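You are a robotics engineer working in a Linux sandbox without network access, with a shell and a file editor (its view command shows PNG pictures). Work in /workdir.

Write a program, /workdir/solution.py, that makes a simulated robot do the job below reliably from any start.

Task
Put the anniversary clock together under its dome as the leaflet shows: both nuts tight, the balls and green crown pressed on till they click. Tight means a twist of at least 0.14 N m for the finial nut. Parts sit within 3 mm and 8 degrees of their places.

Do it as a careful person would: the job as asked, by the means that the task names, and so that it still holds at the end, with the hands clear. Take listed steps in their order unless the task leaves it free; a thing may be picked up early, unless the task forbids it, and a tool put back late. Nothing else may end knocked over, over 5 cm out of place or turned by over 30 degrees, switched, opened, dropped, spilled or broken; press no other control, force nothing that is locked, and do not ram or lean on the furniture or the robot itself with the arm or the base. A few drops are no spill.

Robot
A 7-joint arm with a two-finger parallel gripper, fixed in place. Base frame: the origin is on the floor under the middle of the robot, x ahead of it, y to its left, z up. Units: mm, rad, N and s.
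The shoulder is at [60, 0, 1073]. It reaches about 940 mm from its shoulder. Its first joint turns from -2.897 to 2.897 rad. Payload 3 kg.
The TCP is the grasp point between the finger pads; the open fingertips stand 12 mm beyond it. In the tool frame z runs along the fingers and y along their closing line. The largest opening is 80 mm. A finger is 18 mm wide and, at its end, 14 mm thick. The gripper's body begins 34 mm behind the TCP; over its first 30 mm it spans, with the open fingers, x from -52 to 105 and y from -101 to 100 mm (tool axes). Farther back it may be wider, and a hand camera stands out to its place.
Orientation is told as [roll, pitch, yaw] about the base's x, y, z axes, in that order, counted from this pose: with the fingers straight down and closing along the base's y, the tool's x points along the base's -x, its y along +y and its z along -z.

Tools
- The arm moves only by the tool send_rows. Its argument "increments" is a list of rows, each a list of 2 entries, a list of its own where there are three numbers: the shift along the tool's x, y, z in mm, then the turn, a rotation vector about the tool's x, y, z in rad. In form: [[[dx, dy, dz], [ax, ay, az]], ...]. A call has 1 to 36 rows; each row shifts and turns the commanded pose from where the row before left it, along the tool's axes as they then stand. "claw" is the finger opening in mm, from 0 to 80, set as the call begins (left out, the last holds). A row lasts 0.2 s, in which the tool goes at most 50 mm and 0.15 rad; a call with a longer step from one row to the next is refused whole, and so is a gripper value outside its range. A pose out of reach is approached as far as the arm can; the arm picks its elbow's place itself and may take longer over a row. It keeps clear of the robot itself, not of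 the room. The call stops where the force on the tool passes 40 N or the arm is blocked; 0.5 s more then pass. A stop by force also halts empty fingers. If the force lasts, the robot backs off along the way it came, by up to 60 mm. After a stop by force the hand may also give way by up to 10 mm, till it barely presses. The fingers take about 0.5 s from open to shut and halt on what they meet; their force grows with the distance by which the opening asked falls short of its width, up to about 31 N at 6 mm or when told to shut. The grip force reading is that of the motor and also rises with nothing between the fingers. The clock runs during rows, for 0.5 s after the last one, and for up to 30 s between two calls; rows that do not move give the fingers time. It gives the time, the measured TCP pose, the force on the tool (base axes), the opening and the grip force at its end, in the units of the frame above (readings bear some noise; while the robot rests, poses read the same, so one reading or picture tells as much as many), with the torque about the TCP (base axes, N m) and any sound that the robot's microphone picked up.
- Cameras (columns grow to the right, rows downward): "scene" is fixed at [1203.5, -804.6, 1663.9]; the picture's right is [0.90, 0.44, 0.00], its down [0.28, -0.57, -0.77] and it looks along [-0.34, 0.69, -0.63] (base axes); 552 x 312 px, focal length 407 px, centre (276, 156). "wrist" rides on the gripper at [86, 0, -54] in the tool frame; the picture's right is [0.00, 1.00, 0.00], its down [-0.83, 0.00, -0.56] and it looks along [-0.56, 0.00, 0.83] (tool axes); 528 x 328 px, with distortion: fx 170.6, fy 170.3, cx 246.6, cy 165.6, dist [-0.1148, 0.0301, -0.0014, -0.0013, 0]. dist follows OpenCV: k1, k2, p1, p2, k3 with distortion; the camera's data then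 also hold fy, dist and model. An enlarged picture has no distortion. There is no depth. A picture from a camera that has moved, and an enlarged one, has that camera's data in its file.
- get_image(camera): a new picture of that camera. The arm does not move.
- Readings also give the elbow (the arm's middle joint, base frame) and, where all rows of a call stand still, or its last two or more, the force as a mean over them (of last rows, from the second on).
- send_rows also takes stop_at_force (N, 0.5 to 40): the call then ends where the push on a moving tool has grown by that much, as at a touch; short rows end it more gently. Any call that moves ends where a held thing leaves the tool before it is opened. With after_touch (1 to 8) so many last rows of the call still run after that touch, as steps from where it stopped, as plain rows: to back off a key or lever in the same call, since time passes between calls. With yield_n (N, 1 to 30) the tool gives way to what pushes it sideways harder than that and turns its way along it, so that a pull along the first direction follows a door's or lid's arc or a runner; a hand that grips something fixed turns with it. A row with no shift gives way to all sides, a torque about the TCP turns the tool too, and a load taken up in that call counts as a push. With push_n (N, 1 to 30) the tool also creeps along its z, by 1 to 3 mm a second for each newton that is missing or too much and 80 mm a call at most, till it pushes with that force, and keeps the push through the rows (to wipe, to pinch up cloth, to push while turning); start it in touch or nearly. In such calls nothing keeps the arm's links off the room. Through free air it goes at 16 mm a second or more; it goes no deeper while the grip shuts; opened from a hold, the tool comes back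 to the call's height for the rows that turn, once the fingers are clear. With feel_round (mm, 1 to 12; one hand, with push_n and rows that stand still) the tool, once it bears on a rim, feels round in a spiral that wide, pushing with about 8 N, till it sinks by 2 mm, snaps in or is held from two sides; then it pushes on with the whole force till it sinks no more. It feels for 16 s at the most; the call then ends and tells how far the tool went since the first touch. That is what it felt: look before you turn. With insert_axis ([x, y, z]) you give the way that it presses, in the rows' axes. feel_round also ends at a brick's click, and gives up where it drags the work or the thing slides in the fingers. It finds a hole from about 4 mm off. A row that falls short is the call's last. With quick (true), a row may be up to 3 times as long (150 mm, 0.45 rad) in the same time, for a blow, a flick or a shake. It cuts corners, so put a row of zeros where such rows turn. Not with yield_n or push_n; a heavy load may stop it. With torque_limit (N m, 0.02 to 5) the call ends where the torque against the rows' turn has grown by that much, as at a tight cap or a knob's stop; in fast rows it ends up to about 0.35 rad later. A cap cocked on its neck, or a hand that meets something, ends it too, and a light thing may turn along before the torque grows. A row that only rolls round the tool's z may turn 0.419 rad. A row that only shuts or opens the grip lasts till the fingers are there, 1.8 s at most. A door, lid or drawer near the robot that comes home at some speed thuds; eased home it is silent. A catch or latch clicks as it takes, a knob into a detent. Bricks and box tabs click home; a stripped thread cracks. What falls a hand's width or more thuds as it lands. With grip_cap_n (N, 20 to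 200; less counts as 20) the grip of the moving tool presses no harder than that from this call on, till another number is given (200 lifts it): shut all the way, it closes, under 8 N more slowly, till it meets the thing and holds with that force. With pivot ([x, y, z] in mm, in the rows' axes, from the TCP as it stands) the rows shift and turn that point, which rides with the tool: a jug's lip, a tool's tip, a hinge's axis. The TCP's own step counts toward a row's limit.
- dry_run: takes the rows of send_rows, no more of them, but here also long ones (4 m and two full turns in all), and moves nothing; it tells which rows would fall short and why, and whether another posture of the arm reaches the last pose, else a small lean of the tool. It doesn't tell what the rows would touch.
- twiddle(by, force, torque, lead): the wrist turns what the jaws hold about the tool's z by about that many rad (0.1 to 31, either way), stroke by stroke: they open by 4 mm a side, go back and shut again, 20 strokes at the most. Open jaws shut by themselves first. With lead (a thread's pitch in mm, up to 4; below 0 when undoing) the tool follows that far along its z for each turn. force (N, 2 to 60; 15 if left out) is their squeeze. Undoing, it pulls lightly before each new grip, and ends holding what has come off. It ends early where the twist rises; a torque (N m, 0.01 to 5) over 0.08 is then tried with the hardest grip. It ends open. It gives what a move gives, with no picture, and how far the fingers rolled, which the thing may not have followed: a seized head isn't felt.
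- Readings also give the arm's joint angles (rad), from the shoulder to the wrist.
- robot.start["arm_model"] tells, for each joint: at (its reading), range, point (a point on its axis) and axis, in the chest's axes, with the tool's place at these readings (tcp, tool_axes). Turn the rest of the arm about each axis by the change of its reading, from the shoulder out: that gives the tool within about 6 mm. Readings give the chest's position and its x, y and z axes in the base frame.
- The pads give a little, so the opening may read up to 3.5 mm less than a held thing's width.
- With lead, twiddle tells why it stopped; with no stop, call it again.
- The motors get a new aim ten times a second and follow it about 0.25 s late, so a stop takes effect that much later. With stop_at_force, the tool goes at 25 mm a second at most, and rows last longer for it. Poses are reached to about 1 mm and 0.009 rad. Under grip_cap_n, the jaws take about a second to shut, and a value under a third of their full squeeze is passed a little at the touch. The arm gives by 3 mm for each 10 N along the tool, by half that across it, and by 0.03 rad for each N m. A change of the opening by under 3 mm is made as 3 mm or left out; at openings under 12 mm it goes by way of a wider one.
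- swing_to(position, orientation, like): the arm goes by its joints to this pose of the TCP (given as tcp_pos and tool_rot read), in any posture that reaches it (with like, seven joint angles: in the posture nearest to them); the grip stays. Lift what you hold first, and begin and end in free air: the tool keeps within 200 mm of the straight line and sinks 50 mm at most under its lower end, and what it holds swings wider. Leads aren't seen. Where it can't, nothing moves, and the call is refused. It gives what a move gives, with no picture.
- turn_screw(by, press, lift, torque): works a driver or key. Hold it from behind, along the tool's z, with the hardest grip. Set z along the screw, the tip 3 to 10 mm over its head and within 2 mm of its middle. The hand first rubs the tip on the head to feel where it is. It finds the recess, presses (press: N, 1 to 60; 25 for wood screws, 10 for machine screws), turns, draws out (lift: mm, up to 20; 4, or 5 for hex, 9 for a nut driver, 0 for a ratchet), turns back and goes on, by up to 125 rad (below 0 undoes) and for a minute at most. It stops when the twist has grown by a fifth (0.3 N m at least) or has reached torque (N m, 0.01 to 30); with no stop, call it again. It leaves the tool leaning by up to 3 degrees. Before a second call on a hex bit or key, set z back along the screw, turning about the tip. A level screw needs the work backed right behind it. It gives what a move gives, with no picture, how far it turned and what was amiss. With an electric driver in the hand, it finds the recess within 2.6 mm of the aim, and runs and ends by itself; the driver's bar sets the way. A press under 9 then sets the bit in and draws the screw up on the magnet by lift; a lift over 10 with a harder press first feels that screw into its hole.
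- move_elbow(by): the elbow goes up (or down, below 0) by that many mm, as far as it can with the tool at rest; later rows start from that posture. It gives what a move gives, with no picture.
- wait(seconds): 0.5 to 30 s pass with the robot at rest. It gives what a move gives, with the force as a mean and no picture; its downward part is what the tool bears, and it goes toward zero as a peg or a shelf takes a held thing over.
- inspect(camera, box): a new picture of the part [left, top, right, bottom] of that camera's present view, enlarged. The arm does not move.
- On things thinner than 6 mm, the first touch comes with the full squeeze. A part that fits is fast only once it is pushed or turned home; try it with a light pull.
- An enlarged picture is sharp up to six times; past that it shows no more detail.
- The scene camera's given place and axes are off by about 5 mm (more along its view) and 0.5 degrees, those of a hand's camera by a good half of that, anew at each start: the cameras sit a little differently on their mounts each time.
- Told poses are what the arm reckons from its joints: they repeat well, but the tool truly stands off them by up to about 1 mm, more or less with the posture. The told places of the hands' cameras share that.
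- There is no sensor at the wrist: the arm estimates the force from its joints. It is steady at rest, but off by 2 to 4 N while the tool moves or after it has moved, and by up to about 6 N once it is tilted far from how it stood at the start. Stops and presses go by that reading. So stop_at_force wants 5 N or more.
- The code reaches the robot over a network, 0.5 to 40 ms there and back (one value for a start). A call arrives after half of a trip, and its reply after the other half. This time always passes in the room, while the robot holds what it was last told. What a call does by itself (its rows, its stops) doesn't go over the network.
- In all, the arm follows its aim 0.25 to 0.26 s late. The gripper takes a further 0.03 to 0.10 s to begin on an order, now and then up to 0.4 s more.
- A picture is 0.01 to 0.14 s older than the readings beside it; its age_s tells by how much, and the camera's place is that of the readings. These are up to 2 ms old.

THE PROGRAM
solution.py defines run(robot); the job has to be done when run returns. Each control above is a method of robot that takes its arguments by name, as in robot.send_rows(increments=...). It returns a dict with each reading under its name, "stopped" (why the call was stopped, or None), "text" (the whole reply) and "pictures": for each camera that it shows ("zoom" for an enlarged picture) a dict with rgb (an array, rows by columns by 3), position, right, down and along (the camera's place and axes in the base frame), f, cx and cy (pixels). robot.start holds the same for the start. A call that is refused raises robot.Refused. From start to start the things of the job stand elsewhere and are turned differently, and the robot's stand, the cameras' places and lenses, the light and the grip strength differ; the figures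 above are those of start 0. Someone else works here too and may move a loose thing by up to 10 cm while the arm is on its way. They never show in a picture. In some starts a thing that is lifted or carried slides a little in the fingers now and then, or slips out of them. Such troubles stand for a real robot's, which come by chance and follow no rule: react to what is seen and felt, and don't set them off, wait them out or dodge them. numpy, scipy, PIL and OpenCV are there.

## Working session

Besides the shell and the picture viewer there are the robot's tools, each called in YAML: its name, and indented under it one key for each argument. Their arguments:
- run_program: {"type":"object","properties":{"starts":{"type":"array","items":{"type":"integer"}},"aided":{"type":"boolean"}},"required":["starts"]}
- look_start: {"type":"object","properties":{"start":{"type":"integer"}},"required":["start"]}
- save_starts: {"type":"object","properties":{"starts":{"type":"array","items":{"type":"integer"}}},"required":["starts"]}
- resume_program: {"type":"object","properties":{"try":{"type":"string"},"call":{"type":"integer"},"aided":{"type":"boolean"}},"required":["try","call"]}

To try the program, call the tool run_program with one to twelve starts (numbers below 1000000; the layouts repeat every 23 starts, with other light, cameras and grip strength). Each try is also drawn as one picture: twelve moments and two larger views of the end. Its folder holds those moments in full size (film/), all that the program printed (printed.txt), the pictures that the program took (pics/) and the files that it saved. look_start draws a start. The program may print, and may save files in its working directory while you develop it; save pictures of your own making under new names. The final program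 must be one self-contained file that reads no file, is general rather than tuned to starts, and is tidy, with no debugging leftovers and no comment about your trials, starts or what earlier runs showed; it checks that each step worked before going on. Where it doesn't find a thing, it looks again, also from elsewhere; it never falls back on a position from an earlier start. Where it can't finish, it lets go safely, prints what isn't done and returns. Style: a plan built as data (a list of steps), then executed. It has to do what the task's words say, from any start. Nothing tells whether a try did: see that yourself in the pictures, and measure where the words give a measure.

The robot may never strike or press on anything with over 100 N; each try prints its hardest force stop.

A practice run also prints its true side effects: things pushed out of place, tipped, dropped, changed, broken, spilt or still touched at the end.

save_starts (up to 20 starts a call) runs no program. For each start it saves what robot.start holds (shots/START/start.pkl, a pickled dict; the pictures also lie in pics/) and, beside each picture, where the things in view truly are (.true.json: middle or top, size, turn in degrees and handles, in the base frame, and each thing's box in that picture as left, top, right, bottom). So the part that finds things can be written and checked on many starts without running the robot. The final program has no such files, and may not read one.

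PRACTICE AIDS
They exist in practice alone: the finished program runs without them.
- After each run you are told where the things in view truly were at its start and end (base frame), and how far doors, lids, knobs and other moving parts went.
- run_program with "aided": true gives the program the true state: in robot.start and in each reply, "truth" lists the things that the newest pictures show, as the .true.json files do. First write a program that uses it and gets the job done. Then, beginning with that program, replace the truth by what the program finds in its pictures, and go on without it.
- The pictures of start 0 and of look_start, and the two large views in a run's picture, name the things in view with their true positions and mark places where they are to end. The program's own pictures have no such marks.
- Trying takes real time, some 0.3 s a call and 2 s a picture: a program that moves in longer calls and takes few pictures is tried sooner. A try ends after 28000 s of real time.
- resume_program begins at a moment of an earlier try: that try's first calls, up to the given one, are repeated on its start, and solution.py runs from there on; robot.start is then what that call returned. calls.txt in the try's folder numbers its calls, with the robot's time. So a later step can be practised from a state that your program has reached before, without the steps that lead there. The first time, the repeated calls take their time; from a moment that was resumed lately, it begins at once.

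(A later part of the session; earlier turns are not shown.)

```bash
cd /workdir && cat src/f_room.py src/g_planner.py src/i_eyes.py
```

```text
# ---------------------------------------------------------------------------
# Kinds of things, the ways to hold them, and what is known to stand where
# ---------------------------------------------------------------------------

ROUND = 24


@dataclass(eq=False)
class Hold:
    """A way to hold a part: the tool's pose in the part's frame, and the part's width there."""
    pose: np.ndarray
    width: float
    cost: float = 0.0


def holds(point, width, leans, depths, spins=range(0, 360, 360 // ROUND), cost=0.0):
    """Holds across a part's axis. The hand spins about the axis and leans (degrees) about its closing line;
    the gripped point lies one of the depths beyond the TCP, the first being the best."""
    return [Hold(frame(point, Z * np.radians(spin)) @ frame(turn=Y * np.radians(lean))
                 @ frame(turn=HAND_DOWN) @ frame(-Z * depth), width, cost + 0.05 * abs(depth - depths[0]))
            for spin in spins for lean in leans for depth in depths]


@dataclass(eq=False)
class Kind:
    name: str
    shape: Shape
    count: int = 1
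    turns: int = ROUND
    holds: list = field(default_factory=list)
    berth: float = 0.0


BASE = Kind("base", BASE_SHAPE, turns=2)
PENDULUM = Kind("pendulum", PENDULUM_SHAPE, turns=4, holds=holds(Z * 48, 14.7, (0, -15, 15, -30, 30, 45), (3.5,)))
BALL = Kind("ball", BALL_SHAPE, 4, holds=holds(Z * 8.5, 19, (0, -15, 15, -25, 25, 35), (5, 7.5)))
FOOT = Kind("foot", FOOT_SHAPE, 2, holds=holds(Z * 6, 21, (0, -15, 15, -30, 30, 40), (7.5, 9.5)))
PILLAR = Kind("pillar", PILLAR_SHAPE, 2, holds=holds(Z * 53, 15.7, (0, -15, 15, -30, 30, 45, 60, -60, 90, -90), (3.5, 6)))
PLATFORM = Kind("platform", PLATFORM_SHAPE, turns=2,
                holds=holds(Z * 2, 34, (0, -15, 15, -30, 30), (11, 12.5), (0, 180)))
NUT = Kind("nut", NUT_SHAPE, 2, holds=holds(Z * 6.4, 19, (0, -90, 90), (3.5, 7))
           + holds(Z * 6.4, 19, (-75, 75, -60, 60, 45, -45), (5, 7.5), cost=1.0))
MOVEMENT = Kind("movement", MOVEMENT_SHAPE, turns=2, holds=holds(Z * 54, 32.8, (0, -15, 15, -30, 30), (3.5,), (0, 180)))
CROWN = Kind("crown", CROWN_SHAPE, holds=holds(Z * 9, 17, (0, -90, 90), (3.5, 5.5, 7))
             + holds(Z * 9, 17, (-75, 75, -60, 60, 45, -45), (5.5, 8), cost=1.0))
DOME = Kind("dome", DOME_SHAPE, berth=6, holds=holds(Z * 230, 23, (0, -15, 15, -30, 30, 45, -45, 60, -60), (3.5,)))
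BOARD = Kind("board", BOARD_SHAPE, turns=2, berth=0.5)
REST = Kind("rest", REST_SHAPE, turns=2, berth=0.5)
LEAFLET = Kind("leaflet", LEAFLET_SHAPE, turns=1, berth=10)
COLUMN = Kind("robot's own column", Shape([Lathe([(100, -333), (100, 70)])], step=10.0), berth=10)


@dataclass(eq=False)
class Thing:
    kind: Kind
    pose: np.ndarray
    built: bool = False

    @property
    def middle(self):
        return carry(self.pose, self.kind.shape.middle)

    @property
    def corners(self):
        return carry(self.pose, np.concatenate(self.kind.shape.hulls))

    @property
    def tilt(self):
        return angle_between(self.pose[:3, 2], Z)


class Room:
    """The things on the table, and the one in the hand with its pose in the tool's frame."""

    def __init__(self):
        self.table = 740.0
        self.things = []
        self.held, self.grasp = None, None

    def all(self, kind, built=None):
        return [thing for thing in self.things if thing.kind is kind and built in (None, thing.built)]

    def one(self, kind):
        return self.all(kind)[0]

    def standing(self, *without):
        return [thing for thing in self.things if thing is not self.held and thing not in without]


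class Obstacles:
    """Things and the table, as something to keep clear of."""

    FAR = 25.0

    def __init__(self, things, table, berths=True):
        self.table = table
        self.things = [(thing.middle, thing.kind.shape.radius, carry(thing.pose, thing.kind.shape.skin),
                        thing.kind.berth * berths) for thing in things]

    def clearance(self, shape, pose):
        """The least gap between the shape at this pose and the things."""
        middle, least = carry(pose, shape.middle), self.FAR
        for centre, radius, skin, berth in self.things:
            if np.linalg.norm(centre - middle) < shape.radius + radius + self.FAR:
                least = min(least, shape.outside(pose, skin, least + berth).min() - berth)
        return least

    def headroom(self, shape, poses):
        """The gap between the shape and the table at each pose, less an allowance for errors in its turn."""
        corners = np.concatenate(shape.hulls)
        heights = poses[..., 2, :3] @ corners.T + poses[..., 2, 3:] - 0.025 * np.linalg.norm(corners, axis=1)
        return heights.min(-1) - self.table

    def link_clearance(self, links):
        """The least gap between the forearm, given as points, and the table or the things."""
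        least = links[..., 2].min() - self.table
        for centre, radius, skin, berth in self.things:
            near = links[np.linalg.norm(links - centre, axis=-1) < radius + LINK_RADIUS + self.FAR]
            if len(near):
                least = min(least, cdist(near, skin[::4]).min() - berth)
        return least - LINK_RADIUS


# ---------------------------------------------------------------------------
# Planning: holds, viewpoints and routes
# ---------------------------------------------------------------------------

HOVER, LIFT, RETREAT, WAY_GAP = 70.0, 50.0, 50.0, 18.0


def backed(pose, by):
    return pose @ frame(-Z * by)


def raised(pose, by):
    return shifted(pose, Z * by)


def hand_at(position, yaw, pitch=0.0):
    """A tool pose; with no pitch the fingers point down and the camera looks toward yaw."""
    return frame(position, Z * yaw) @ frame(turn=Y * pitch) @ frame(turn=HAND_DOWN)


@dataclass(eq=False)
class Seat:
    """Where a part is to be let go, and from how high above that it has to come straight down."""
    pose: np.ndarray
    travel: float
    cost: float = 0.0


@dataclass(eq=False)
class Access:
    """How the hand gets at a part: its pose and opening, and the arm's posture."""
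    pose: np.ndarray
    angles: np.ndarray
    opening: float
    cost: float


@dataclass(eq=False)
class Move:
    hold: Hold
    seat: Seat
    take: Access
    put: Access


class Planner:
    def __init__(self, arm, camera, room):
        self.arm, self.joints, self.camera, self.room = arm, arm.joints, camera, room

    def obstacles(self, *without):
        column = Thing(COLUMN, frame(self.joints.shoulder))
        return Obstacles(self.room.standing(*without) + [column], self.room.table)

    def postures(self, poses):
        """For each tool pose the joint angles, and a cost that is infinite where it can't be reached."""
        flat = np.reshape(poses, (-1, 4, 4))
        _, first, back = np.unique(np.round(flat.reshape(-1, 16), 2) + 0.0, axis=0, return_index=True, return_inverse=True)
        flat = flat[first]
        angles, costs = np.zeros((len(flat), 7)), np.full(len(flat), np.inf)
        above = (Obstacles([], self.room.table).headroom(hand_shape(30), flat) > 0) & (flat[:, 2, 2] < 0.2)
        if above.any():
            angles[above], reached = self.joints.solve(flat[above])
            slack = np.minimum(angles - self.joints.low, self.joints.high - angles)[above]
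            cost = (0.4 * np.arccos(np.clip(-flat[above, 2, 2], -1, 1)) + 12 * (np.maximum(0.35 - slack, 0) ** 2).sum(1)
                    + np.abs(angles[above]) @ (0, 0, 0.5, 0, 0.15, 0, 0) + np.maximum(0.3 - angles[above, 5], 0))
            costs[above] = np.where(reached, cost, np.inf)
        return angles[back.ravel()].reshape(*np.shape(poses)[:-2], 7), costs[back.ravel()].reshape(np.shape(poses)[:-2])

    def access(self, pose, angles, width, others, part, rise):
        """Check the ways along the fingers and straight up from a hold; None where they are blocked."""
        along = [backed(pose, by) for by in (0, 15, 35, HOVER)]
        above = [raised(pose, by) for by in np.linspace(0, rise, 2 + int(rise / 30))[1:]]
        best = None
        for spare in (7.0, 3.5):
            hand = hand_shape(min(round(width + 2 * spare), 80))
            least = spare
            for obstacles, path in ((others, along + above), (part, along)):
                for step in path:
                    least = min(least, obstacles.clearance(hand, step)) if least > 0.8 else least
            if least > 0.8 and (best is None or least > best[0]):
                best = least, spare
            if least >= 3.5:
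                break
        if best is None:
            return None
        ends, reached = self.joints.solve([along[-1], above[-1]], angles)
        if (not reached.all() or np.abs(ends - angles).max() > 1.0
                or others.link_clearance(self.joints.links(np.r_[ends, [angles]])) < 0):
            return None
        return Access(pose, angles, min(width + 2 * best[1], 80), 0.25 * max(4 - best[0], 0) ** 2)

    def move(self, thing, seats, choices=None):
        """The best way to bring a thing to one of the seats; None where there is none."""
        in_hand, kind = thing is self.room.held, thing.kind
        choices = [self.room.grasp] if in_hand else choices or kind.holds
        others = self.obstacles(thing)
        grips = np.array([hold.pose for hold in choices])
        take_angles, take_costs = (np.array([self.arm.angles]), np.zeros(1)) if in_hand else self.postures(thing.pose @ grips)
        usable = np.flatnonzero(np.isfinite(take_costs))
        goals = [Seat(seat.pose @ frame(turn=Z * 2 * np.pi * k / kind.turns), seat.travel, seat.cost)
                 for seat in seats for k in range(kind.turns)]
        if not len(usable) or not goals:
            return None
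        puts = np.array([goal.pose for goal in goals])[:, None] @ grips[usable]
        put_angles, costs = self.postures(puts)
        costs = (costs + (take_costs + [hold.cost for hold in choices])[usable] + [[goal.cost] for goal in goals]
                 + 0.04 * np.abs(put_angles - take_angles[usable]).sum(-1))
        known = {}

        def checked(pose, angles, width, place, rise):
            key = (np.round(pose, 1) + 0.0).tobytes()
            if key not in known:
                known[key] = self.access(pose, angles, width, others, Obstacles([Thing(kind, place)], 0, False), rise)
            return known[key]

        best, least = None, np.inf
        for row, column in zip(*np.unravel_index(np.argsort(costs, axis=None), costs.shape)):
            if costs[row, column] >= least:
                break
            goal, index = goals[row], usable[column]
            hold = choices[index]
            take = (Access(self.arm.pose, self.arm.angles, hold.width, 0.0) if in_hand
                    else checked(thing.pose @ hold.pose, take_angles[index], hold.width, thing.pose, LIFT))
            put = take and checked(puts[row, column], put_angles[row, column], hold.width, goal.pose, goal.travel + LIFT)
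            if put and costs[row, column] + take.cost + put.cost < least:
                best, least = Move(hold, goal, take, put), costs[row, column] + take.cost + put.cost
        return best

    def bodies(self):
        """The shapes that move with the tool, with their poses in its frame."""
        hand = [(hand_shape(round(self.arm.opening)), np.eye(4))]
        return hand + ([(self.room.held.kind.shape, inverse(self.room.grasp.pose))] if self.room.held else [])

    def room_at(self, obstacles, poses, allowances=0.0, enough=0.0):
        """The least gap, plus each pose's allowance, round the hand and what it holds. It stops under enough."""
        poses = np.reshape(poses, (-1, 4, 4))
        allowances = np.broadcast_to(allowances, len(poses))
        least = min((obstacles.headroom(shape, poses @ place) + allowances).min() for shape, place in self.bodies())
        for (pose, allowance), (shape, place) in itertools.product(zip(poses, allowances), self.bodies()):
            if least >= enough:
                least = min(least, obstacles.clearance(shape, pose @ place) + allowance)
        return least

    def viewpoints(self, thing, distance, count, pitches=(0.0, -0.3, 0.3)):
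        """Up to count tool poses, with their postures, that show the thing from directions well apart."""
        target, mount = thing.middle, self.camera.mount
        outward = heading(target - self.joints.shoulder)
        poses = np.array([hand_at((0, 0, 0), outward + yaw, pitch)
                          for yaw in np.radians(range(0, 360, 30)) for pitch in pitches for _ in range(3)])
        ranges = distance + np.resize([0, 50, 120], len(poses))
        sights = poses[:, :3, :3] @ mount[:3, :3] @ unit([0, -0.1, 1])
        poses[:, :3, 3] = target - sights * ranges[:, None] - poses[:, :3, :3] @ mount[:3, 3]
        angles, costs = self.postures(poses)
        costs = (0.3 * costs + (ranges - distance) / 100 + 0.05 * np.abs(angles - self.arm.angles).sum(1)
                 + np.tile(np.repeat(0.15 * np.arange(len(pitches)), 3), 12))
        dots = carry(thing.pose, thing.kind.shape.skin[::max(1, len(thing.kind.shape.skin) // 20)])
        obstacles, chosen, checked = self.obstacles(), [], set()
        while len(chosen) < count and np.isfinite(costs).any():
            index = int(np.argmin(costs))
            if index in checked:
                chosen.append((poses[index], angles[index]))
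                costs = costs + 6 * np.maximum(sights @ sights[index] - 0.45, 0) ** 2
                costs[index] = np.inf
            elif (self.room_at(obstacles, poses[index], 0, WAY_GAP) < WAY_GAP
                  or obstacles.link_clearance(self.joints.links(angles[index])) < 0):
                costs[index] = np.inf
            else:
                eye = (poses[index] @ mount)[:3, 3]
                costs[index] += 3 * np.any([other.kind.shape.hides(other.pose, dots, eye)
                                            for other in self.room.standing(thing)] or [[0]], axis=0).mean()
                checked.add(index)
        return chosen

    def route(self, goal, angles):
        """The postures at the corners of the lowest clear way from here to the goal: up, across and down."""
        ends, obstacles, shoulder = (self.arm.pose, goal), self.obstacles(), self.joints.shoulder
        tight = [max(WAY_GAP - self.room_at(obstacles, end), 0) for end in ends]
        best, widest = None, WAY_GAP / 2
        for rise, inward in itertools.product((0, 40, 90, 150, 220, 300, 380), (0, 0.6)):
            height = min(end[2, 3] for end in ends) + rise
            vias = [shifted(end, Z * max(height - end[2, 3], 0) - level(heading(end[:3, 3] - shoulder))
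                            * inward * (gap(end[:3, 3], shoulder) - 550)) for end in ends]
            postures, reached = self.joints.solve(vias, [self.arm.angles, angles])
            corners = [self.arm.angles, *postures, angles]
            way = np.concatenate([joint_line(*pair) for pair in zip(corners, corners[1:])])
            if not reached.all() or obstacles.link_clearance(self.joints.links(way[::3])) < -10:
                continue
            poses = self.joints.forward(way)[0]
            allowances = np.max([np.maximum(lack - 0.15 * np.linalg.norm((poses - end)[:, :3] * (80, 80, 80, 1), axis=(1, 2)), 0)
                                 for end, lack in zip(ends, tight)], axis=0)
            least = self.room_at(obstacles, poses, allowances, widest)
            if least > widest:
                best, widest = corners, least
            if widest > WAY_GAP - 3:
                break
        return best

    def travel(self, goal, near=None):
        """Bring the tool to a pose in free air, in a posture near the given one."""
        corners = self.route(goal, self.joints.solve(goal, near)[0][0])
        if corners is None:
            raise Trouble("there is no clear way for the arm")
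        stops = [stop for start, end in zip(corners, corners[1:]) if np.linalg.norm((end - start) * LEVERS) > 8
                 for stop in joint_line(start, end, 650)][:-1] + corners[-1:]
        for pose, posture in zip([*self.joints.forward(stops)[0][:-1], goal], stops):
            if not self.arm.swing(pose, posture):
                raise Trouble(f"the arm was stopped on its way ({self.arm.reply['stopped']})")


# ---------------------------------------------------------------------------
# Measuring things from close by
# ---------------------------------------------------------------------------

def flat_grid(reach, step, first=X, second=Y):
    steps = np.arange(-reach, reach + step / 2, step)
    return grid(steps, steps) @ np.array([first, second])


def best_match(shape, poses, views, shifts, spread):
    """The pose and shift, out of all pairs, whose lines lie best on edges; the far ones count a little less."""
    leaning = 1 - 0.05 * (shifts ** 2).sum(1) / max((shifts ** 2).sum(1).max(), 1e-9)
    support = np.array([edge_support(shape, pose, views, shifts, spread) * leaning for pose in poses])
    row, column = np.unravel_index(np.argmax(support), support.shape)
    return shifted(poses[row], shifts[column])


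class Eyes:
    def __init__(self, arm, camera, room, planner):
        self.arm, self.camera, self.room, self.planner = arm, camera, room, planner

    def look_at(self, thing, border=12):
        """An enlarged picture of the thing from where the hand is."""
        view = self.camera.aimed_at(thing.corners, border)
        if self.room.held:
            self.room.held.pose = self.camera.tool_in(view) @ inverse(self.room.grasp.pose)
        view.screens += [(other.kind.shape, other.pose) for other in self.room.things
                         if other is not thing and other.kind is not DOME]
        return view

    def look_round(self, thing, count, distance=None, **options):
        views = []
        for pose, angles in self.planner.viewpoints(thing, distance or 140 + 1.5 * thing.kind.shape.radius, count, **options):
            self.planner.travel(pose, angles)
            views.append(self.look_at(thing))
        return views

    def locate(self, thing, views, reach=6.0):
        """Fit a standing thing to the pictures. Gives the pose, and how well it agrees with them."""
        shape, pose = thing.kind.shape, thing.pose
        spins = [0] if thing.kind.turns == ROUND and thing.tilt < 0.1 else np.array([0, -1, 1, -2, 2]) * 1.2 / shape.radius
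        pose = best_match(shape, [turned(pose, Z * spin, thing.middle) for spin in spins], views, flat_grid(reach, 0.5), 0.4)
        lean = 0.0 if thing.tilt < 0.05 or thing.kind is BALL else 0.03
        pose = refine(shape, pose, views, [2, 2, 0.7, lean, lean, 0.1 * (len(spins) > 1)])
        return pose, edge_support(shape, pose, views)[0]

    def check_held(self):
        """Measure how the held part sits in the fingers. Tells how well it agrees with the picture."""
        thing = self.room.held
        thing.pose = self.arm.pose @ inverse(self.room.grasp.pose)
        view = self.look_at(thing)
        shape, tool = thing.kind.shape, self.camera.tool_in(view)
        swings = [0] if thing.kind is BALL else np.array([0, -1, 1, -2, 2, -3, 3]) * 1.2 / shape.radius
        pads = carry(tool, Z * 3.5)
        pose = best_match(shape, [turned(thing.pose, tool[:3, 1] * swing, pads) for swing in swings], [view],
                          flat_grid(4, 0.5, tool[:3, 0], tool[:3, 2]), 0.3)
        swing = 0.0 if thing.kind is BALL else 1.0
        thing.pose = refine(shape, pose, [view], [1.5, 0.2, 1.5, 0.01 * swing, 0.05 * swing, 0.01 * swing], tool[:3, :3], pads)
        self.room.grasp = Hold(inverse(thing.pose) @ tool, self.room.grasp.width)
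        self.last = view
        return edge_support(shape, thing.pose, [view])[0]
```

```bash
cd /workdir && cat dev/x1.py dev/x2.py dev/aid.py dev/off.py; cat runs/017_start28/printed.txt | cut -c1-260 | head -90
```

```text
import pickle
from PIL import Image
np.set_printoptions(precision=2,suppress=True,linewidth=170)
def draw(view,items,k=1):
    im=view.rgb.copy()
    for sh,pose in items:
        p,_=view.outline(sh,pose);px=view.project(p)
        for u,v in px: cv2.circle(im,(int(u*8),int(v*8)),5,(255,0,255),-1,cv2.LINE_AA,3)
    return im[::-1,::-1]
def err(a,b): 
    return np.r_[a[:3,3]-b[:3,3],np.degrees(turn_between(b,a))]
class X1:
    def __init__(s,robot):
        robot=Traced(robot);s.robot=robot;s.arm=Arm(robot);s.cam=Camera(robot,s.arm);s.room=Room();s.pl=Planner(s.arm,s.cam,s.room);s.eyes=Eyes(s.arm,s.cam,s.room,s.pl);s.n=0
    def save(s,view,th,tag):
        s.n+=1;Image.fromarray(draw(view,[(th.kind.shape,th.pose)])).save(f'o{s.n:03d}_{th.kind.name}_{tag}.png')
    def truth(s,name):
        r=s.robot.get_image(camera='wrist')
        print('   truth',[(t['centre'],t['yaw'],t['tilt'],t['foot_top_z']) for t in r['truth'] if NAMES[t['name']] is name])
    def begin(s):
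        arm,cam,room=s.arm,s.cam,s.room
        T=list(s.robot.start['truth']);b=[t for t in T if t['name']=='clock base'][0]['centre']
        up=arm.pose.copy();up[2,3]=1130;arm.follow([up])
        a=heading(np.array(b)-(60,0,0));P=hand_at(level(a)*560+(60,0,1130),a,0.2);arm.swing(P,arm.joints.solve(P)[0][0])
        T+=s.robot.get_image(camera='scene')['truth']+s.robot.get_image(camera='wrist')['truth']
        if abs(b[0]-580)<2: T+=[dict(name='clock parts board',centre=[401,441,749],yaw=-90,tilt=0,size=[220,110,19],foot_top_z=[740,759]),dict(name='platform rest',centre=[370,10,749],yaw=-90,tilt=0,size=[0,0,18],foot_top_z=[740,758]),dict(name='clock leaflet',centre=[836,184,873],yaw=-88,tilt=0,size=[0,0,0],foot_top_z=[740,758])]
        room.things=true_things(T);print(len(room.things))
        cam.sight_fingers();arm.grip(24);cam.sight_fingers();cam.find_fingers();cam.calibrate()
        b=room.one(BASE);V=s.eyes.look_round(b,3,260)
        b.pose,sup=s.eyes.locate(b,V);b.pose=cam.calibrate(b.pose,V);b.built=True
        dz=b.pose[2,3]-740;room.table=b.pose[2,3]
        for t in room.things:
            if t is not b: t.pose=raised(t.pose,dz)
        print('cal',cam.error[:3,3],turn_between(np.eye(4),cam.error)*1000,b.pose[:3,3],sup)
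    def tell(s,tag,goal=None):
        r=s.arm.reply;print('  ',tag,'stop',str(r['stopped'])[:55],'F',s.arm.force,'w',r['grip_width'],r['grip_force'],'' if goal is None else err(s.arm.pose,goal),{k:v for k,v in r.items() if 'sound' in k or 'heard' in k})
    def pick(s,th,seats,choices=None,measure=True):
        arm,room,pl,eyes=s.arm,s.room,s.pl,s.eyes
        V=[]
        if measure:
            V=eyes.look_round(th,1);old=th.pose;th.pose,sup=eyes.locate(th,V);print(th.kind.name,'seen',err(th.pose,old),round(sup,2))
        m=pl.move(th,seats,choices);s.move=m
        arm.grip(m.take.opening);pl.travel(backed(m.take.pose,HOVER),m.take.angles)
        v=eyes.look_at(th);old=th.pose;th.pose,sup=eyes.locate(th,[v]+V,3);print('   hover',err(th.pose,old),round(sup,2),'tilt',np.degrees(angle_between(m.take.pose[:3,2],-Z)).round());s.save(v,th,'hover')
        if sup<0.3: print('LOST?');s.truth(th.kind)
        g=th.pose@m.hold.pose
        arm.follow([backed(g,25)],20);arm.follow([g],5,stop_at_force=10);s.tell('at',g)
        arm.grip(0);s.tell('shut',g)
        room.held,room.grasp=th,Hold(inverse(th.pose)@arm.pose,m.hold.width);th.built=False
        arm.follow([raised(arm.aim,LIFT)],12);s.tell('lifted')
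        old=room.grasp.pose;sup=eyes.check_held();print('   held',err(inverse(room.grasp.pose),inverse(old)),inverse(room.grasp.pose)[:3,3],round(sup,2));s.save(eyes.last,th,'held')
    def hover(s,carrier,seats_of):
        arm,room,pl,eyes=s.arm,s.room,s.pl,s.eyes;th=room.held
        m=s.move;rel=inverse(carrier.pose)@m.seat.pose
        pl.travel(raised(m.seat.pose@room.grasp.pose,m.seat.travel+35),m.put.angles)
        old=room.grasp.pose;sup=eyes.check_held();print('   held',err(inverse(room.grasp.pose),inverse(old)),round(sup,2))
        v=eyes.look_at(carrier);old=carrier.pose;carrier.pose,sup=eyes.locate(carrier,[v],3);print('   carrier',err(carrier.pose,old),round(sup,2));s.save(v,carrier,'carrier')
        s.seat=carrier.pose@rel;s.goal=s.seat@room.grasp.pose
        arm.follow([raised(s.goal,m.seat.travel+3)],10);s.tell('above',raised(s.goal,m.seat.travel+3))
    def down(s,to,stride=2,force=10):
        s.arm.follow([raised(s.goal,to)],stride,stop_at_force=force);s.tell(f'down {to}',s.goal)
        extra=[l for l in s.arm.reply['text'].split('\n') if 'click' in l or 'sound' in l or 'hear' in l]
        if extra: print(extra)
    def release(s,back=RETREAT):
        arm,room=s.arm,s.room;th=room.held
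        arm.grip(s.move.put.opening);room.held=None;th.pose=s.seat;th.built=True
        arm.follow([backed(arm.aim,back)],15);s.tell('back')
        v=s.eyes.look_at(th);p,sup=s.eyes.locate(th,[v],2);print('   after',err(p,th.pose),round(sup,2));s.save(v,th,'after');s.truth(th.kind)

def run(robot):
    x=X1(robot);x.begin();room=x.room;arm=x.arm;base=room.one(BASE);pend=room.one(PENDULUM)
    x.pick(pend,[Seat(base.pose@frame(Z*34.7),26)]);x.hover(base,None);x.down(15);x.down(-4);x.release()
    for k in (1,3):
        b=room.all(BALL,False)[-1]
        k0=round((heading(base.pose[:3,0])-heading(pend.pose[:3,0]))/(np.pi/2))
        x.pick(b,[Seat(pend.pose@quarter(k+k0)@frame((26,0,4.9)),9.4)]);x.hover(pend,None);x.down(-3,1)
        for z in (-2,-4,-6,-8): x.down(z,1,30)
        arm.follow([x.goal],3);x.release()
    for sd in (-1,1):
        f=room.all(FOOT,False)[0]
        x.pick(f,[Seat(base.pose@frame((48*sd,0,31+h)),90-h,h/40) for h in (0,60)]);x.hover(base,None);x.down(0);x.release();f.pose=base.pose@frame((48*sd,0,31))
    for sd in (-1,1):
        x.pick(room.all(PILLAR,False)[0],[Seat(base.pose@frame((48*sd,0,43)),78)]);x.hover(base,None);x.down(65);x.down(-3,4);x.release()
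    pf=room.one(PLATFORM)
    x.pick(pf,[Seat(base.pose@frame(Z*105),16)]);x.hover(base,None);x.down(-3);x.release()
    for sd in (-1,1):
        n=room.all(NUT,False)[0]
        x.pick(n,[Seat(pf.pose@frame((48*sd,0,11)),5)]);x.hover(pf,None);x.down(-4,1,7);x.seat=arm.pose@inverse(room.grasp.pose);x.release()

NAMES={'clock base':BASE,'pendulum':PENDULUM,'pillar foot':FOOT,'clock pillar':PILLAR,'clock platform':PLATFORM,'clock movement':MOVEMENT,'glass dome':DOME,'pendulum ball':BALL,'finial nut':NUT,'clock crown':CROWN,'clock parts board':BOARD,'platform rest':REST,'clock leaflet':LEAFLET}
def true_things(truth):
    out=[]
    for t in {(t['name'],tuple(t['centre'])):t for t in truth}.values():
        k=NAMES[t['name']];R=Rotation.from_euler('ZY',[t['yaw'],t['tilt']],degrees=True).as_matrix()
        pose=frame(np.array(t['centre'])-R@np.array([0,0,t['size'][2]/2]),R)
        if t['tilt']==0: pose[2,3]=t['foot_top_z'][0]
        if k is LEAFLET: pose=frame(t['centre'],Z*np.radians(t['yaw']))@frame(-k.shape.middle)
        out.append(Thing(k,pose))
    return out
class Traced:
    """dev: logs each call to trace.txt"""
    def __init__(s,robot):
        s.r=robot;s.start=robot.start;s.Refused=robot.Refused;s.f=open('trace.txt','w');s.n=0
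    def __getattr__(s,name):
        def call(**k):
            s.n+=1
            try: r=getattr(s.r,name)(**k)
            except s.Refused as e:
                s.f.write(f'{s.n} {name} REFUSED {e}\n');s.f.flush();raise
            a={x:(len(y) if x=='increments' else np.round(y,2).tolist() if isinstance(y,(list,float)) else y) for x,y in k.items()}
            skip=('clock','tcp_pos','tool_rot','force:','wrist_torque','grip_','joint','elbow','chest','stops so far','mean force')
            extra=[l[:230] for l in r['text'].split('\n') if not l.startswith(skip)] if 'tcp_pos' in r else ''
            s.f.write(f"{s.n} {name} {a} -> {r.get('clock','')} {r.get('tcp_pos','')} {r.get('tool_rot','')} F{r.get('force','')} w{r.get('grip_width','')} q{r.get('joint angles','')} {extra}\n");s.f.flush()
            return r
        return call
import json,glob,sys,os,pickle
from PIL import Image
for f in sorted(glob.glob('/workdir/src/[a-y]_*.py')): exec(open(f).read())
from scipy.spatial import cKDTree
np.set_printoptions(precision=2,suppress=True,linewidth=170)
def pic(run,n):
    f=glob.glob(f'/workdir/runs/{run}*/pics/{n:03d}_*.png')[0]
    d=json.load(open(f[:-4]+'.json'));d['rgb']=np.array(Image.open(f).convert('RGB'));return d
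def draw(view,items,k=2,crop=None,flip=False):
    im=cv2.resize(view.rgb,None,fx=k,fy=k,interpolation=cv2.INTER_CUBIC);allp=[]
    for sh,pose in items:
        p,_=view.outline(sh,pose);px=(view.project(p)+.5)*k-.5;allp.append(px)
        for u,v in px: cv2.circle(im,(int(u*8),int(v*8)),6,(255,0,255),-1,cv2.LINE_AA,3)
    if crop is not None and len(np.concatenate(allp)):
        a=np.concatenate(allp);lo=np.maximum(a.min(0)-crop,0).astype(int);hi=(a.max(0)+crop).astype(int)
        im=im[lo[1]:hi[1],lo[0]:hi[0]]
    return im[::-1,::-1] if flip else im
def sheet(ims,out='/workdir/pics/m.png',W=1700):
    x=y=h=0;pos=[]
    for im in ims:
        if x+im.shape[1]>W and x: x=0;y+=h;h=0
        pos.append((x,y));x+=im.shape[1];h=max(h,im.shape[0])
    S=np.zeros((y+h,max(p[0]+i.shape[1] for p,i in zip(pos,ims)),3),np.uint8)
    for (x,y),im in zip(pos,ims): S[y:y+im.shape[0],x:x+im.shape[1]]=im
    Image.fromarray(S).save(out)
def fit_params(build,x0,sig,reaches=(1.5,0.8,0.4,0.25),its=2):
    """build(x)->list of (view,shape,pose,mount)"""
    names=list(x0);x=np.array([x0[n] for n in names],float);xs=x.copy();sg=np.array([sig.get(n,sig.get('*',2.0)) for n in names])
    free=[i for i in range(len(x)) if sg[i]>0]
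    B=lambda x:build(dict(zip(names,x)))
    def lines(x,occl):
        out=[]
        for v,sh,pose,m in B(x):
            v.pose=v.told@m
            p,w=v.outline(sh,pose) if occl else sh.lines(pose,v.eye)
            out.append((v,)+v.across(p,w)+(v.scale(carry(pose,sh.middle)),p))
        return out
    for reach in reaches:
      for _ in range(its):
        obs=[]
        for v,px,n,sc,p in lines(x,True):
            o,t=v.edge_offsets(px,n,max(1,reach*sc));obs.append((px+n*o[:,None],t/(1+(o/sc/max(.6*reach,.6/sc))**2)**2,p,n))
        def res(x):
            r=[]
            for (v,px,n,sc,p),(e,w,p0,n0) in zip(lines(x,False),obs):
                i=cKDTree(np.c_[p,np.abs(n)*.5]).query(np.c_[p0,np.abs(n0)*.5])[1];nn=n[i]*np.sign((n[i]*n0).sum(1))[:,None]
                r.append(((e-px[i])*nn).sum(1)/sc*np.sqrt(w))
            return np.concatenate(r)
        r0=res(x);J=[]
        for i in free:
            h=min(sg[i]*0.02,0.05);y=x.copy();y[i]+=h;d=(res(y)-r0)/h;J.append(d*sg[i])
        J=np.array(J).T/0.3
        H=J.T@J+np.eye(len(free))
        x[free]+=sg[free]*np.linalg.solve(H,-J.T@r0/0.3-(x-xs)[free]/sg[free])
    sd=np.sqrt(np.diag(np.linalg.inv(H)))*sg[free]
    print('rms',np.sqrt((r0**2).sum()/sum(o[1].sum() for o in obs)),' '.join(f'{names[i]}={x[i]:.4g}({s:.1g})' for i,s in zip(free,sd)))
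    B(x);lines(x,False)
    return dict(zip(names,x))
def mount(p): return frame([p['mx'],p['my'],p['mz']],[p['ma'],p['mb'],p['mc']])
M0=dict(mx=0,my=0,mz=0,ma=0,mb=0,mc=0);MS=dict(mx=3,my=3,mz=3,ma=.006,mb=.006,mc=.006)
def hough(views,pose,rr,zz,k=4):
    out=np.zeros((len(zz),len(rr)));ring=circle(1,90)
    for v in views:
        F=v.edge_field(0.7)
        for i,z in enumerate(zz):
            P=np.concatenate([ring[None]*rr[:,None,None],np.full((len(rr),90,1),z)],2).reshape(-1,3)
            Wd=np.tile(np.c_[-ring[:,1],ring[:,0],np.zeros(90)],(len(rr),1))
            px,n=v.across(carry(pose,P),Wd@pose[:3,:3].T)
            s=(sample(F,px)*np.c_[n[:,0]**2-n[:,1]**2,2*n[:,0]*n[:,1]]).sum(1)*v.shows(px)
            out[i]+=np.maximum(s,0).reshape(len(rr),90).mean(1)
    return out
def side(view,pose,rmax,z0,z1,k=12,grid=5):
    """picture resampled on the plane through the lathe axis that faces the eye"""
    ax=pose[:3,2];e=unit(np.cross(ax,view.eye-pose[:3,3]))
    r,z=np.meshgrid(np.arange(-rmax,rmax,1/k),np.arange(z1,z0,-1/k))
    im=sample(view.rgb,view.project(pose[:3,3]+r[...,None]*e+z[...,None]*ax)).copy()
    im=(255*(im/255.)**.7).astype(np.uint8)
    for g in np.arange(-200,300,grid):
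        if -rmax<=g<rmax: im[::4,int(round((g+rmax)*k))]=(0,255,255)
        if z0<g<=z1: im[int(round((z1-g)*k)),::4]=(0,255,255);cv2.putText(im,str(g),(0,int((z1-g)*k)),0,.35,(255,255,0))
    return im
def load(run): return pickle.load(open(glob.glob(f'/workdir/runs/{run}/log.pkl')[0],'rb'))
class Fake: pass
def truth_pose(t,shape):
    R=Rotation.from_euler('ZY',[t['yaw'],t['tilt']],degrees=True).as_matrix()
    return frame(np.array(t['centre'])-R@shape.middle,R)
def fake_camera(D):
    r=Fake();r.start=D['start'];arm=Arm(r);cam=Camera(r,arm)
    cam.mounts+=[inverse(d['T'])@View(d).told for d in D['log'] if 'wide' in d['tag']]
    for d in D['log']:
        if d['tag']=='finger':
            v=View(d)
            for side,f in FINGER_LINES.items():
                pose=cam.tool_in(v)@frame(Y*side*d['g']/2)
                if v.shows(v.project(carry(pose,f.middle))): cam.finger_sightings.append((View(d),f,pose))
    return cam
exec(open('/workdir/dev/aid.py').read())
19
cal [-0.56  0.28 -2.44] [-0.7   2.33  1.79] [579.72 198.46 739.24] 0.8279084589712155
pendulum seen [-0.28 -0.25  0.58  0.    0.   -0.04] 0.83
   hover [-0.12  0.09 -0.38  0.    0.   -0.13] 0.8 tilt 0.0
   at stop None F [-0.5 -0.8  0. ] w 29.2 0.1 [ 0.09  0.15  0.35 -0.08 -0.08 -0.15] {}
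   shut stop None F [-0.77 -0.63 -0.01] w 14.4 27.8 [-0.01  0.15 -0.05 -0.08 -0.08 -0.15] {}
   lifted stop None F [-1.2  0.  -2.6] w 14.4 27.7  {}
   held [ 0.04  0.34  0.13 -0.35  0.02 -0.17] [ 0.03  0.24 51.59] 0.73
   held [ 0.05  0.02  0.   -0.06  0.04 -0.01] 0.69
   carrier [0.2  0.21 0.15 0.   0.   0.09] 0.76
   above stop None F [-0.4  0.  -0.6] w 14.4 27.8 [-0.21 -0.41 -0.08  0.11 -0.06 -0.26] {}
   down 15 stop None F [ 0.7 -0.5 -0.9] w 14.4 27.8 [-0.21 -0.21 14.72  0.11 -0.06 -0.26] {}
   down -4 stop None F [-1.1 -1.2  7.9] w 14.4 27.3 [ 0.19 -0.11  0.02  0.14 -0.22 -0.26] {}
   back stop None F [-0.5 -1.4 -1.8] w 28.3 0.0  {}
   after [-0.37 -0.41  0.21  0.    0.   -0.05] 0.53
   truth [([580.0, 198.0, 804.0], -96.0, 0, [775.0, 833.0])]
ball seen [-1.24  0.12 -0.14  0.    0.    0.  ] 0.79
   hover [ 0.3  -0.55 -0.64  0.    0.    0.  ] 0.72 tilt 15.0
   at stop None F [ 0.2 -0.9 -0.8] w 33.4 0.1 [-0.02 -0.39  0.1  -0.03  0.19 -0.03] {}
   shut stop None F [ 0.04 -0.89 -0.74] w 17.6 27.9 [-0.02 -0.39  0.1  -0.03  0.19 -0.03] {}
   lifted stop None F [-0.3  0.4 -3.3] w 17.6 27.9  {}
   held [ 1.89 -0.24 -2.09  0.   -0.   -0.  ] [-0.56  0.09 13.66] 0.8
   held [ 1.   -0.12 -0.91  0.   -0.   -0.  ] 0.92
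   carrier [-0.25 -0.65  0.32  0.    0.    0.03] 0.64
   above stop None F [ 0.  -1.2 -1. ] w 17.6 28.2 [-0.26  0.1  -0.3  -0.09 -0.09 -0.01] {}
   down -3 stop stopped in row 7: the force on the tool changed by as m F [-0.7 -0.6  0.7] w 17.6 28.5 [-0.36  0.2  10.4  -0.09 -0.09 -0.13] {}
   down -2 stop None F [ 2.1 -0.8  5.8] w 17.0 28.2 [ 2.14 -0.7   1.5   0.07 -0.27 -0.24] {}
   down -4 stop None F [ 0.9 -1.6 10.5] w 16.9 27.9 [ 2.24 -0.6   1.2   0.07 -0.27 -0.24] {}
   down -6 stop None F [ 2.1 -1.4 14.7] w 16.9 28.7 [ 2.24 -0.5   0.8   0.19 -0.44 -0.19] {}
   down -8 stop None F [ 5.9 -3.5 29.2] w 17.0 27.7 [ 2.54  0.   -0.5   0.52 -0.19  0.15] {}
   back stop None F [-0.4  0.  -0.8] w 33.0 0.1  {}
   after [-0.34  0.17  0.07  0.    0.    0.  ] 0.75
   truth [([415.0, 567.0, 749.0], -149.0, 0, [740.0, 758.0]), ([320.0, 533.0, 749.0], -101.0, 0, [740.0, 758.0]), ([404.0, 266.0, 749.0], -138.0, 0, [740.0, 758.0]), ([554.0, 201.0, 789.0], 143.0, 2, [780.0, 799.0])]
ball seen [-0.14 -1.    0.39  0.    0.    0.  ] 0.82
   hover [-0.    1.15 -0.97  0.    0.    0.  ] 0.72 tilt 15.0
   at stop None F [ 0.2 -0.7 -0.2] w 33.0 0.1 [ 0.21 -0.53  0.09 -0.06  0.11  0.13] {}
   shut stop None F [ 0.15 -0.64 -0.48] w 17.6 28.4 [ 0.21 -0.53 -0.01 -0.06  0.11  0.13] {}
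   lifted stop None F [ 0.5 -1.7 -2.3] w 17.6 28.2  {}
   held [ 2.66  0.29 -1.99 -0.    0.   -0.  ] [ 4.94 -0.28 13.69] 0.76
   held [ 0.99  0.09 -0.64  0.    0.    0.  ] 0.81
   carrier [-0.01  0.55  0.    0.    0.    0.03] 0.63
   above stop None F [ 1.3 -1.  -0.7] w 17.6 28.1 [-0.12  0.08 -0.56 -0.12 -0.05 -0.02] {}
   down -3 stop stopped in row 10: the force on the tool changed by as  F [ 0.6 -1.2 -0.2] w 17.6 28.4 [ 0.78  0.68  9.04 -0.12 -0.05 -0.02] {}
   down -2 stop None F [ 1.2 -0.2  7.9] w 17.4 28.6 [ 0.78 -0.72  1.94 -0.02 -0.23 -0.11] {}
   down -4 stop None F [-2.2  0.5 13. ] w 17.4 28.0 [ 0.78 -0.72  1.84 -0.01 -0.11  0.01] {}
   down -6 stop None F [-4.  -0.2 17.4] w 17.4 28.1 [ 0.78 -0.62  1.74 -0.01 -0.11  0.01] {}
   down -8 stop None F [-6.3 -2.5 27.6] w 17.6 28.2 [ 1.18  0.28 -3.76  0.07 -0.41 -0.02] {}
   back stop None F [-0.3  0.  -2.6] w 32.5 0.0  {}
   after [-1.48  0.07  0.07  0.    0.    0.  ] 0.75
   truth [([415.0, 567.0, 749.0], -149.0, 0, [740.0, 758.0]), ([320.0, 533.0, 749.0], -101.0, 0, [740.0, 758.0]), ([605.0, 196.0, 790.0], 178.0, 0, [781.0, 799.0]), ([554.0, 201.0, 790.0], 143.0, 0, [781.0, 799.0])]
foot seen [-0.14 -0.25 -0.19  0.    0.    0.  ] 0.91
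   hover [-0.    0.09  0.    0.    0.    0.  ] 0.91 tilt 0.0
   at stop None F [ 1.  -1.3 -0.4] w 35.5 0.1 [-0.36  0.16  0.15 -0.05  0.1   0.33] {}
   shut stop None F [ 0.76 -1.12 -0.19] w 19.0 28.2 [-0.46  0.16  0.15 -0.05  0.1  -0.19] {}
   lifted stop None F [ 0.6  0.5 -2.2] w 19.0 28.3  {}
   held [-0.04 -0.28  0.25  0.01 -0.01  0.02] [ 0.34  0.05 13.9 ] 0.83
   held [ 0.15 -0.03 -0.08  0.05  0.08 -0.  ] 0.86
   carrier [-0.06 -0.21 -0.02  0.    0.   -0.19] 0.84
   above stop None F [ 0.  -0.6 -0.5] w 18.9 28.3 [-0.65  0.05 -0.29  0.08 -0.18  0.17] {}
   down 0 stop None F [-0.6 -1.4  0.9] w 18.9 28.2 [ 0.15  0.05  0.81  0.08 -0.18  0.29] {}
   back stop None F [ 0.3 -0.2 -1.9] w 34.8 0.1  {}
   after [ 2.06  2.31 -0.03  0.    0.    0.  ] -0.02
   truth [([576.0, 151.0, 777.0], 169.0, 0, [771.0, 783.0]), ([451.0, 299.0, 746.0], 17.0, 0, [740.0, 752.0])]
foot seen [-0.47 -0.01 -0.5   0.    0.    0.  ] 0.93
   hover [0.23 0.21 0.58 0.   0.   0.  ] 0.91 tilt 0.0
   at stop None F [ 0.  -0.6 -0.4] w 34.8 0.1 [-0.35 -0.41  0.38  0.1  -0.05 -0.12] {}
   shut stop None F [-0.09 -0.49  0.  ] w 20.2 27.3 [-0.35 -0.41  0.48  0.1  -0.05 -0.12] {}
   lifted stop None F [-0.8 -0.6 -2.6] w 20.2 27.9  {}
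   held [-0.31  0.08  0.35 -0.    0.01 -0.01] [-0.81 -0.04 14.33] 0.87
   held [-0.01  0.   -0.01  0.02 -0.07 -0.  ] 0.88
   carrier [-0.01  0.17  0.05  0.    0.    0.1 ] 0.84
   above stop None F [-0.5 -0.6 -1.6] w 20.2 28.1 [ 0.19 -0.34  0.36  0.09 -0.09 -0.19] {}
   down 0 stop None F [-0.6 -0.6 -0.1] w 20.2 27.6 [ 0.39 -0.24  1.36  0.09 -0.09 -0.19] {}
   back stop None F [ 1.   0.1 -3. ] w 35.2 0.0  {}
   after [-1.74  1.69  0.02  0.    0.    0.  ] -0.07
   truth [([576.0, 151.0, 777.0], 169.0, 0, [771.0, 783.0]), ([585.0, 246.0, 777.0], 10.0, 0, [771.0, 783.0])]
pillar seen [-0.58 -0.64  0.52  0.    0.    0.  ] 0.89
   hover [-0.01  0.07  0.07  0.    0.    0.  ] 0.88 tilt 0.0
   at stop None F [ 1.7 -0.9 -0.6] w 29.2 0.0 [-0.01  0.37  0.27  0.2  -0.03  0.21] {}
   shut stop None F [ 1.72 -0.96 -0.59] w 15.0 28.1 [-0.01  0.37  0.37  0.2  -0.03  0.21] {}
   lifted stop None F [ 0.7  0.  -2.7] w 15.0 28.2  {}
   held [-0.65 -0.35  0.89  0.37  0.02 -0.  ] [-0.22 -0.72 57.76] 0.86
   held [ 0.41  0.15 -0.33  0.03 -0.2  -0.01] 0.88
   carrier [ 0.02  0.04 -0.33  0.    0.    0.04] 0.85
   above stop None F [ 0.2 -0.2  1.1] w 15.0 28.4 [ 0.08  0.13 -0.03  0.11 -0.34  0.03] {}
   down 65 stop None F [ 0.2 -0.9  0.5] w 14.8 27.8 [ 0.28  0.33 65.27  0.11 -0.34  0.03] {}
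   down -3 stop None F [-0.6 -1.9  5.1] w 14.6 28.0 [ 0.18  0.33 -0.03 -0.   -0.36  0.03] {}
   back stop None F [ 0.4 -0.8 -1.8] w 29.5 0.0  {}
   after [-0.17  0.1   0.41  0.    0.    0.  ] 0.89
   truth [([576.0, 151.0, 814.0], -60.0, 0, [783.0, 845.0]), ([621.0, 460.0, 771.0], 78.0, 0, [740.0, 802.0])]
```

```bash
cd /workdir && sed -n '91,200p' runs/017_start28/printed.txt | cut -c1-230; grep -n -i "click\|sound\|heard" runs/017_start28/trace.txt | cut -c1-420; sed -n '48,60p' runs/017_start28/trace.txt | cut -c1-400; ls runs/017_start28 | head -80 | tr '\n' ' '
```

```text
pillar seen [-0.76  0.15  0.27  0.    0.    0.  ] 0.88
   hover [ 0.14 -0.22  0.04  0.    0.    0.  ] 0.87 tilt 0.0
   at stop None F [ 0.3 -0.9  0.1] w 29.5 0.0 [ 0.22  0.27 -0.05 -0.1  -0.06 -0.08] {}
   shut stop None F [ 0.18 -0.69  0.38] w 16.0 28.0 [ 0.22  0.17 -0.35 -0.19 -0.12 -0.08] {}
   lifted stop None F [ 1.9  0.1 -1.5] w 16.0 28.1  {}
   held [ 1.11 -0.05  0.15  0.01 -0.33 -0.  ] [ 0.83 -0.25 56.3 ] 0.89
   held [ 0.02  0.03 -0.12 -0.04 -0.14 -0.  ] 0.88
   carrier [-0.3  -0.15  0.55  0.    0.    0.22] 0.89
   above stop None F [-0.4 -0.5 -0.9] w 16.0 28.0 [ 0.25 -0.23 -0.01  0.15  0.14 -0.32] {}
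   down 65 stop None F [ 1.2  0.4 -1.2] w 16.0 27.5 [ 0.55 -0.03 65.19  0.15  0.14 -0.32] {}
   down -3 stop stopped in row 17: the force on the tool changed by as  F [ 1.  -1.8 -0.4] w 16.0 28.0 [ 1.15  0.17 -0.01  0.15  0.14 -0.32] {}
   back stop None F [-0.6 -1.  -1.3] w 30.0 0.1  {}
   after [0.45 0.24 0.31 0.   0.   0.  ] 0.88
   truth [([576.0, 151.0, 814.0], -60.0, 0, [783.0, 845.0]), ([585.0, 246.0, 814.0], 69.0, 0, [783.0, 845.0])]
platform seen [-0.84  0.05  0.29  0.    0.    0.29] 0.92
   hover [ 0.54 -0.07  0.2   0.    0.    0.23] 0.89 tilt 0.0
   at stop None F [ 0.2 -0.4 -0.7] w 48.0 0.1 [-0.1  -0.18  0.37  0.09  0.07  0.17] {}
   shut stop None F [-0.1  -0.58 -0.48] w 33.8 28.3 [-0.2  -0.18  0.37  0.16 -0.02  0.17] {}
   lifted stop None F [ 0.  -0.8 -4.3] w 33.8 27.7  {}
   held [-0.36 -0.17  0.9   0.19 -0.66  0.07] [-0.37  0.07 14.27] 0.82
   held [ 0.17 -0.04  0.02  0.06  0.23  0.08] 0.76
   carrier [ 0.22 -0.03 -0.27  0.    0.   -0.13] 0.89
   above stop None F [ 0.1 -0.1 -2. ] w 33.8 28.1 [ 0.09  0.2  -0.66 -0.31  0.07 -0.29] {}
   down -3 stop None F [ 0.4 -1.2  2.1] w 33.8 27.9 [ 0.29  0.3  -0.46 -0.28 -0.22 -0.17] {}
   back stop None F [ 1.4  0.  -2.4] w 47.8 0.0  {}
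   after [-0.49  0.05 -0.48  0.    0.   -0.11] 0.74
   truth [([580.0, 198.0, 852.0], 85.0, 0, [845.0, 859.0])]
nut seen [ 0.2  -0.13  0.79  0.25 -0.01 -0.17] 0.78
   hover [-0.25  0.22 -0.37 -0.1   0.    0.08] 0.72 tilt 0.0
   at stop None F [-0.5 -1.   0.7] w 32.8 0.1 [ 0.04  0.11  0.43  0.25 -0.01  0.14] {}
   shut stop None F [-0.69 -0.71  0.75] w 17.9 28.4 [ 0.04  0.11  0.43  0.25 -0.01  0.14] {}
   lifted stop None F [ 1.   0.8 -2.5] w 17.9 27.4  {}
   held [ 0.76  0.01 -0.08 -0.    0.61  0.01] [-5.77 -0.05  3.82] 0.71
   held [ 0.36  0.01 -0.2  -0.    0.09 -0.06] 0.76
   carrier [-0.51  0.28  0.41  0.    0.   -0.46] 0.87
   above stop None F [-0.7  0.8  0.2] w 17.9 27.7 [-0.11  0.65 -0.52  0.13  0.05 -0.08] {}
   down -4 stop stopped in row 11: the force on the tool changed by as  F [-0.8  1.   0.5] w 17.9 28.0 [ 0.29  0.25  1.18  0.16  0.1  -0.08] {}
   back stop None F [-2.1  1.1 -0.2] w 32.9 0.1  {}
   after [ 0.83 -0.87 -0.78  0.    0.    0.  ] 0.77
   truth [([575.0, 151.0, 871.0], -49.0, 0, [856.0, 886.0]), ([493.0, 18.0, 749.0], 169.0, 90, [740.0, 759.0])]
nut seen [-0.03  0.36  0.24 -0.12 -0.61 -0.15] 0.75
   hover [-0.04 -0.07  0.05  0.07  0.35 -0.26] 0.74 tilt 1.0
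   at stop None F [ 0.5 -0.9 -0.7] w 32.9 0.1 [-0.45  0.31 -0.5  -0.11  0.05 -0.11] {}
   shut stop None F [ 0.13 -0.93 -0.58] w 17.9 27.8 [-0.45  0.31 -0.4  -0.11  0.05 -0.11] {}
   lifted stop None F [-0.3 -0.1 -1.4] w 17.9 27.5  {}
   held [ 0.84  0.1  -0.4  -0.03  0.87  0.14] [-6.07 -0.08  6.2 ] 0.76
   held [ 0.51  0.05 -0.17 -0.01  0.44 -0.02] 0.77
   carrier [ 0.98 -0.96 -0.39  0.    0.    0.45] 0.82
   above stop None F [-1.1 -2.3 -0.1] w 17.9 28.1 [-0.32 -0.08 -0.08 -0.03  0.22 -0.  ] {}
   down -4 stop stopped in row 10: the force on the tool changed by as  F [-0.8 -0.4  0. ] w 17.9 27.9 [-0.12  0.32  2.02 -0.12  0.15  0.11] {}
   back stop None F [-0.6 -1.4 -1.8] w 32.9 0.1  {}
   after [-0.79  1.44 -0.93  0.    0.    0.  ] 0.7
   truth [([575.0, 151.0, 871.0], -49.0, 0, [856.0, 886.0]), ([585.0, 246.0, 871.0], 100.0, 0, [856.0, 886.0])]
48 swing_to {'position': [376.6, 113.4, 894.3], 'orientation': [0.0, 0.26, 0.44], 'like': [0.29, -0.16, 0.06, 2.74, -0.01, 0.83, -0.07]} -> 60.0 [376.2, 112.9, 894.3] [0.002, 0.267, 0.436] F[-0.7, -1.1, -3.5] w17.6 q[0.288, -0.161, 0.065, 2.74, -0.014, 0.827, -0.075] []
49 swing_to {'position': [551.23, 202.32, 894.3], 'orientation': [0.0, 0.27, 2.78], 'like': [0.31, 0.19, 0.08, 2.4, -0.51, 0.41, -1.95]} -> 63.3 [550.6, 202.4, 894.2] [0.002, 0.267, 2.784] F[-0.1, -1.0, -2.1] w17.6 q[0.236, 0.19, 0.152, 2.395, -0.541, 0.414, -1.92] []
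50 swing_to {'position': [551.23, 202.32, 836.72], 'orientation': [0.0, 0.27, 2.78], 'like': [0.33, 0.34, 0.03, 2.37, -0.67, 0.3, -1.8]} -> 64.2 [551.4, 203.2, 836.5] [0.002, 0.267, 2.784] F[-0.3, -1.4, -0.7] w17.6 q[0.344, 0.337, 0.017, 2.367, -0.667, 0.297, -1.794] []
51 inspect {'camera': 'wrist', 'box': [201, 199, 292, 255]} ->    F w q 
52 inspect {'camera': 'wrist', 'box': [159, 109, 319, 208]} ->    F w q 
53 send_rows {'increments': 4} -> 66.3 [550.0, 201.9, 803.6] [0.002, 0.267, 2.784] F[0.0, -1.2, -1.0] w17.6 q[0.384, 0.424, -0.038, 2.342, -0.75, 0.234, -1.712] []
54 send_rows {'increments': 16, 'stop_at_force': 10} -> 68.3 [549.9, 202.0, 801.9] [0.002, 0.267, 2.782] F[-0.7, -0.6, 0.7] w17.6 q[0.386, 0.428, -0.038, 2.34, -0.754, 0.232, -1.707] ["stopped in row 7: the force on the tool changed by as much as was asked; the commanded pose now lies on the row's line, as far along as the tool got"]
55 send_rows {'increments': 13, 'stop_at_force': 30} -> 71.4 [552.4, 201.1, 793.0] [-0.002, 0.269, 2.779] F[2.1, -0.8, 5.8] w17.0 q[0.396, 0.457, -0.058, 2.327, -0.773, 0.213, -1.684] []
56 send_rows {'increments': 2, 'stop_at_force': 30} -> 72.3 [552.5, 201.2, 792.7] [-0.002, 0.269, 2.779] F[0.9, -1.6, 10.5] w16.9 q[0.398, 0.457, -0.058, 2.327, -0.775, 0.211, -1.682] []
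57 send_rows {'increments': 2, 'stop_at_force': 30} -> 73.2 [552.5, 201.3, 792.3] [-0.005, 0.271, 2.779] F[2.1, -1.4, 14.7] w16.9 q[0.4, 0.459, -0.061, 2.325, -0.78, 0.206, -1.679] []
58 send_rows {'increments': 10, 'stop_at_force': 30} -> 75.8 [552.8, 201.8, 791.0] [-0.009, 0.265, 2.784] F[5.9, -3.5, 29.2] w17.0 q[0.389, 0.464, -0.051, 2.323, -0.775, 0.202, -1.691] []
59 send_rows {'increments': 2} -> 76.7 [552.4, 202.3, 790.8] [0.007, 0.269, 2.787] F[11.9, -4.0, 27.4] w17.0 q[0.4, 0.464, -0.056, 2.32, -0.777, 0.22, -1.684] []
60 send_rows {'increments': 2, 'claw': 33.0} -> 79.2 [552.3, 202.1, 792.3] [0.007, 0.269, 2.787] F[-0.1, 0.6, -0.7] w33.0 q[0.394, 0.459, -0.051, 2.321, -0.777, 0.223, -1.688] []
calls.txt film film.png o001_pendulum_hover.png o002_pendulum_held.png o003_base_carrier.png o004_pendulum_after.png o005_ball_hover.png o006_ball_held.png o007_pendulum_carrier.png o008_ball_after.png o009_ball_hover.png o010_ball_held.png o011_pendulum_carrier.png o012_ball_after.png o013_foot_hover.png o014_foot_held.png o015_base_carrier.png o016_foot_after.png o017_foot_hover.png o018_foot_held.png o019_base_carrier.png o020_foot_after.png o021_pillar_hover.png o022_pillar_held.png o023_base_carrier.png o024_pillar_after.png o025_pillar_hover.png o026_pillar_held.png o027_base_carrier.png o028_pillar_after.png o029_platform_hover.png o030_platform_held.png o031_base_carrier.png o032_platform_after.png o033_nut_hover.png o034_nut_held.png o035_platform_carrier.png o036_nut_after.png o037_nut_hover.png o038_nut_held.png o039_platform_carrier.png o040_nut_after.png pics printed.txt solution.py trace.txt 
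```

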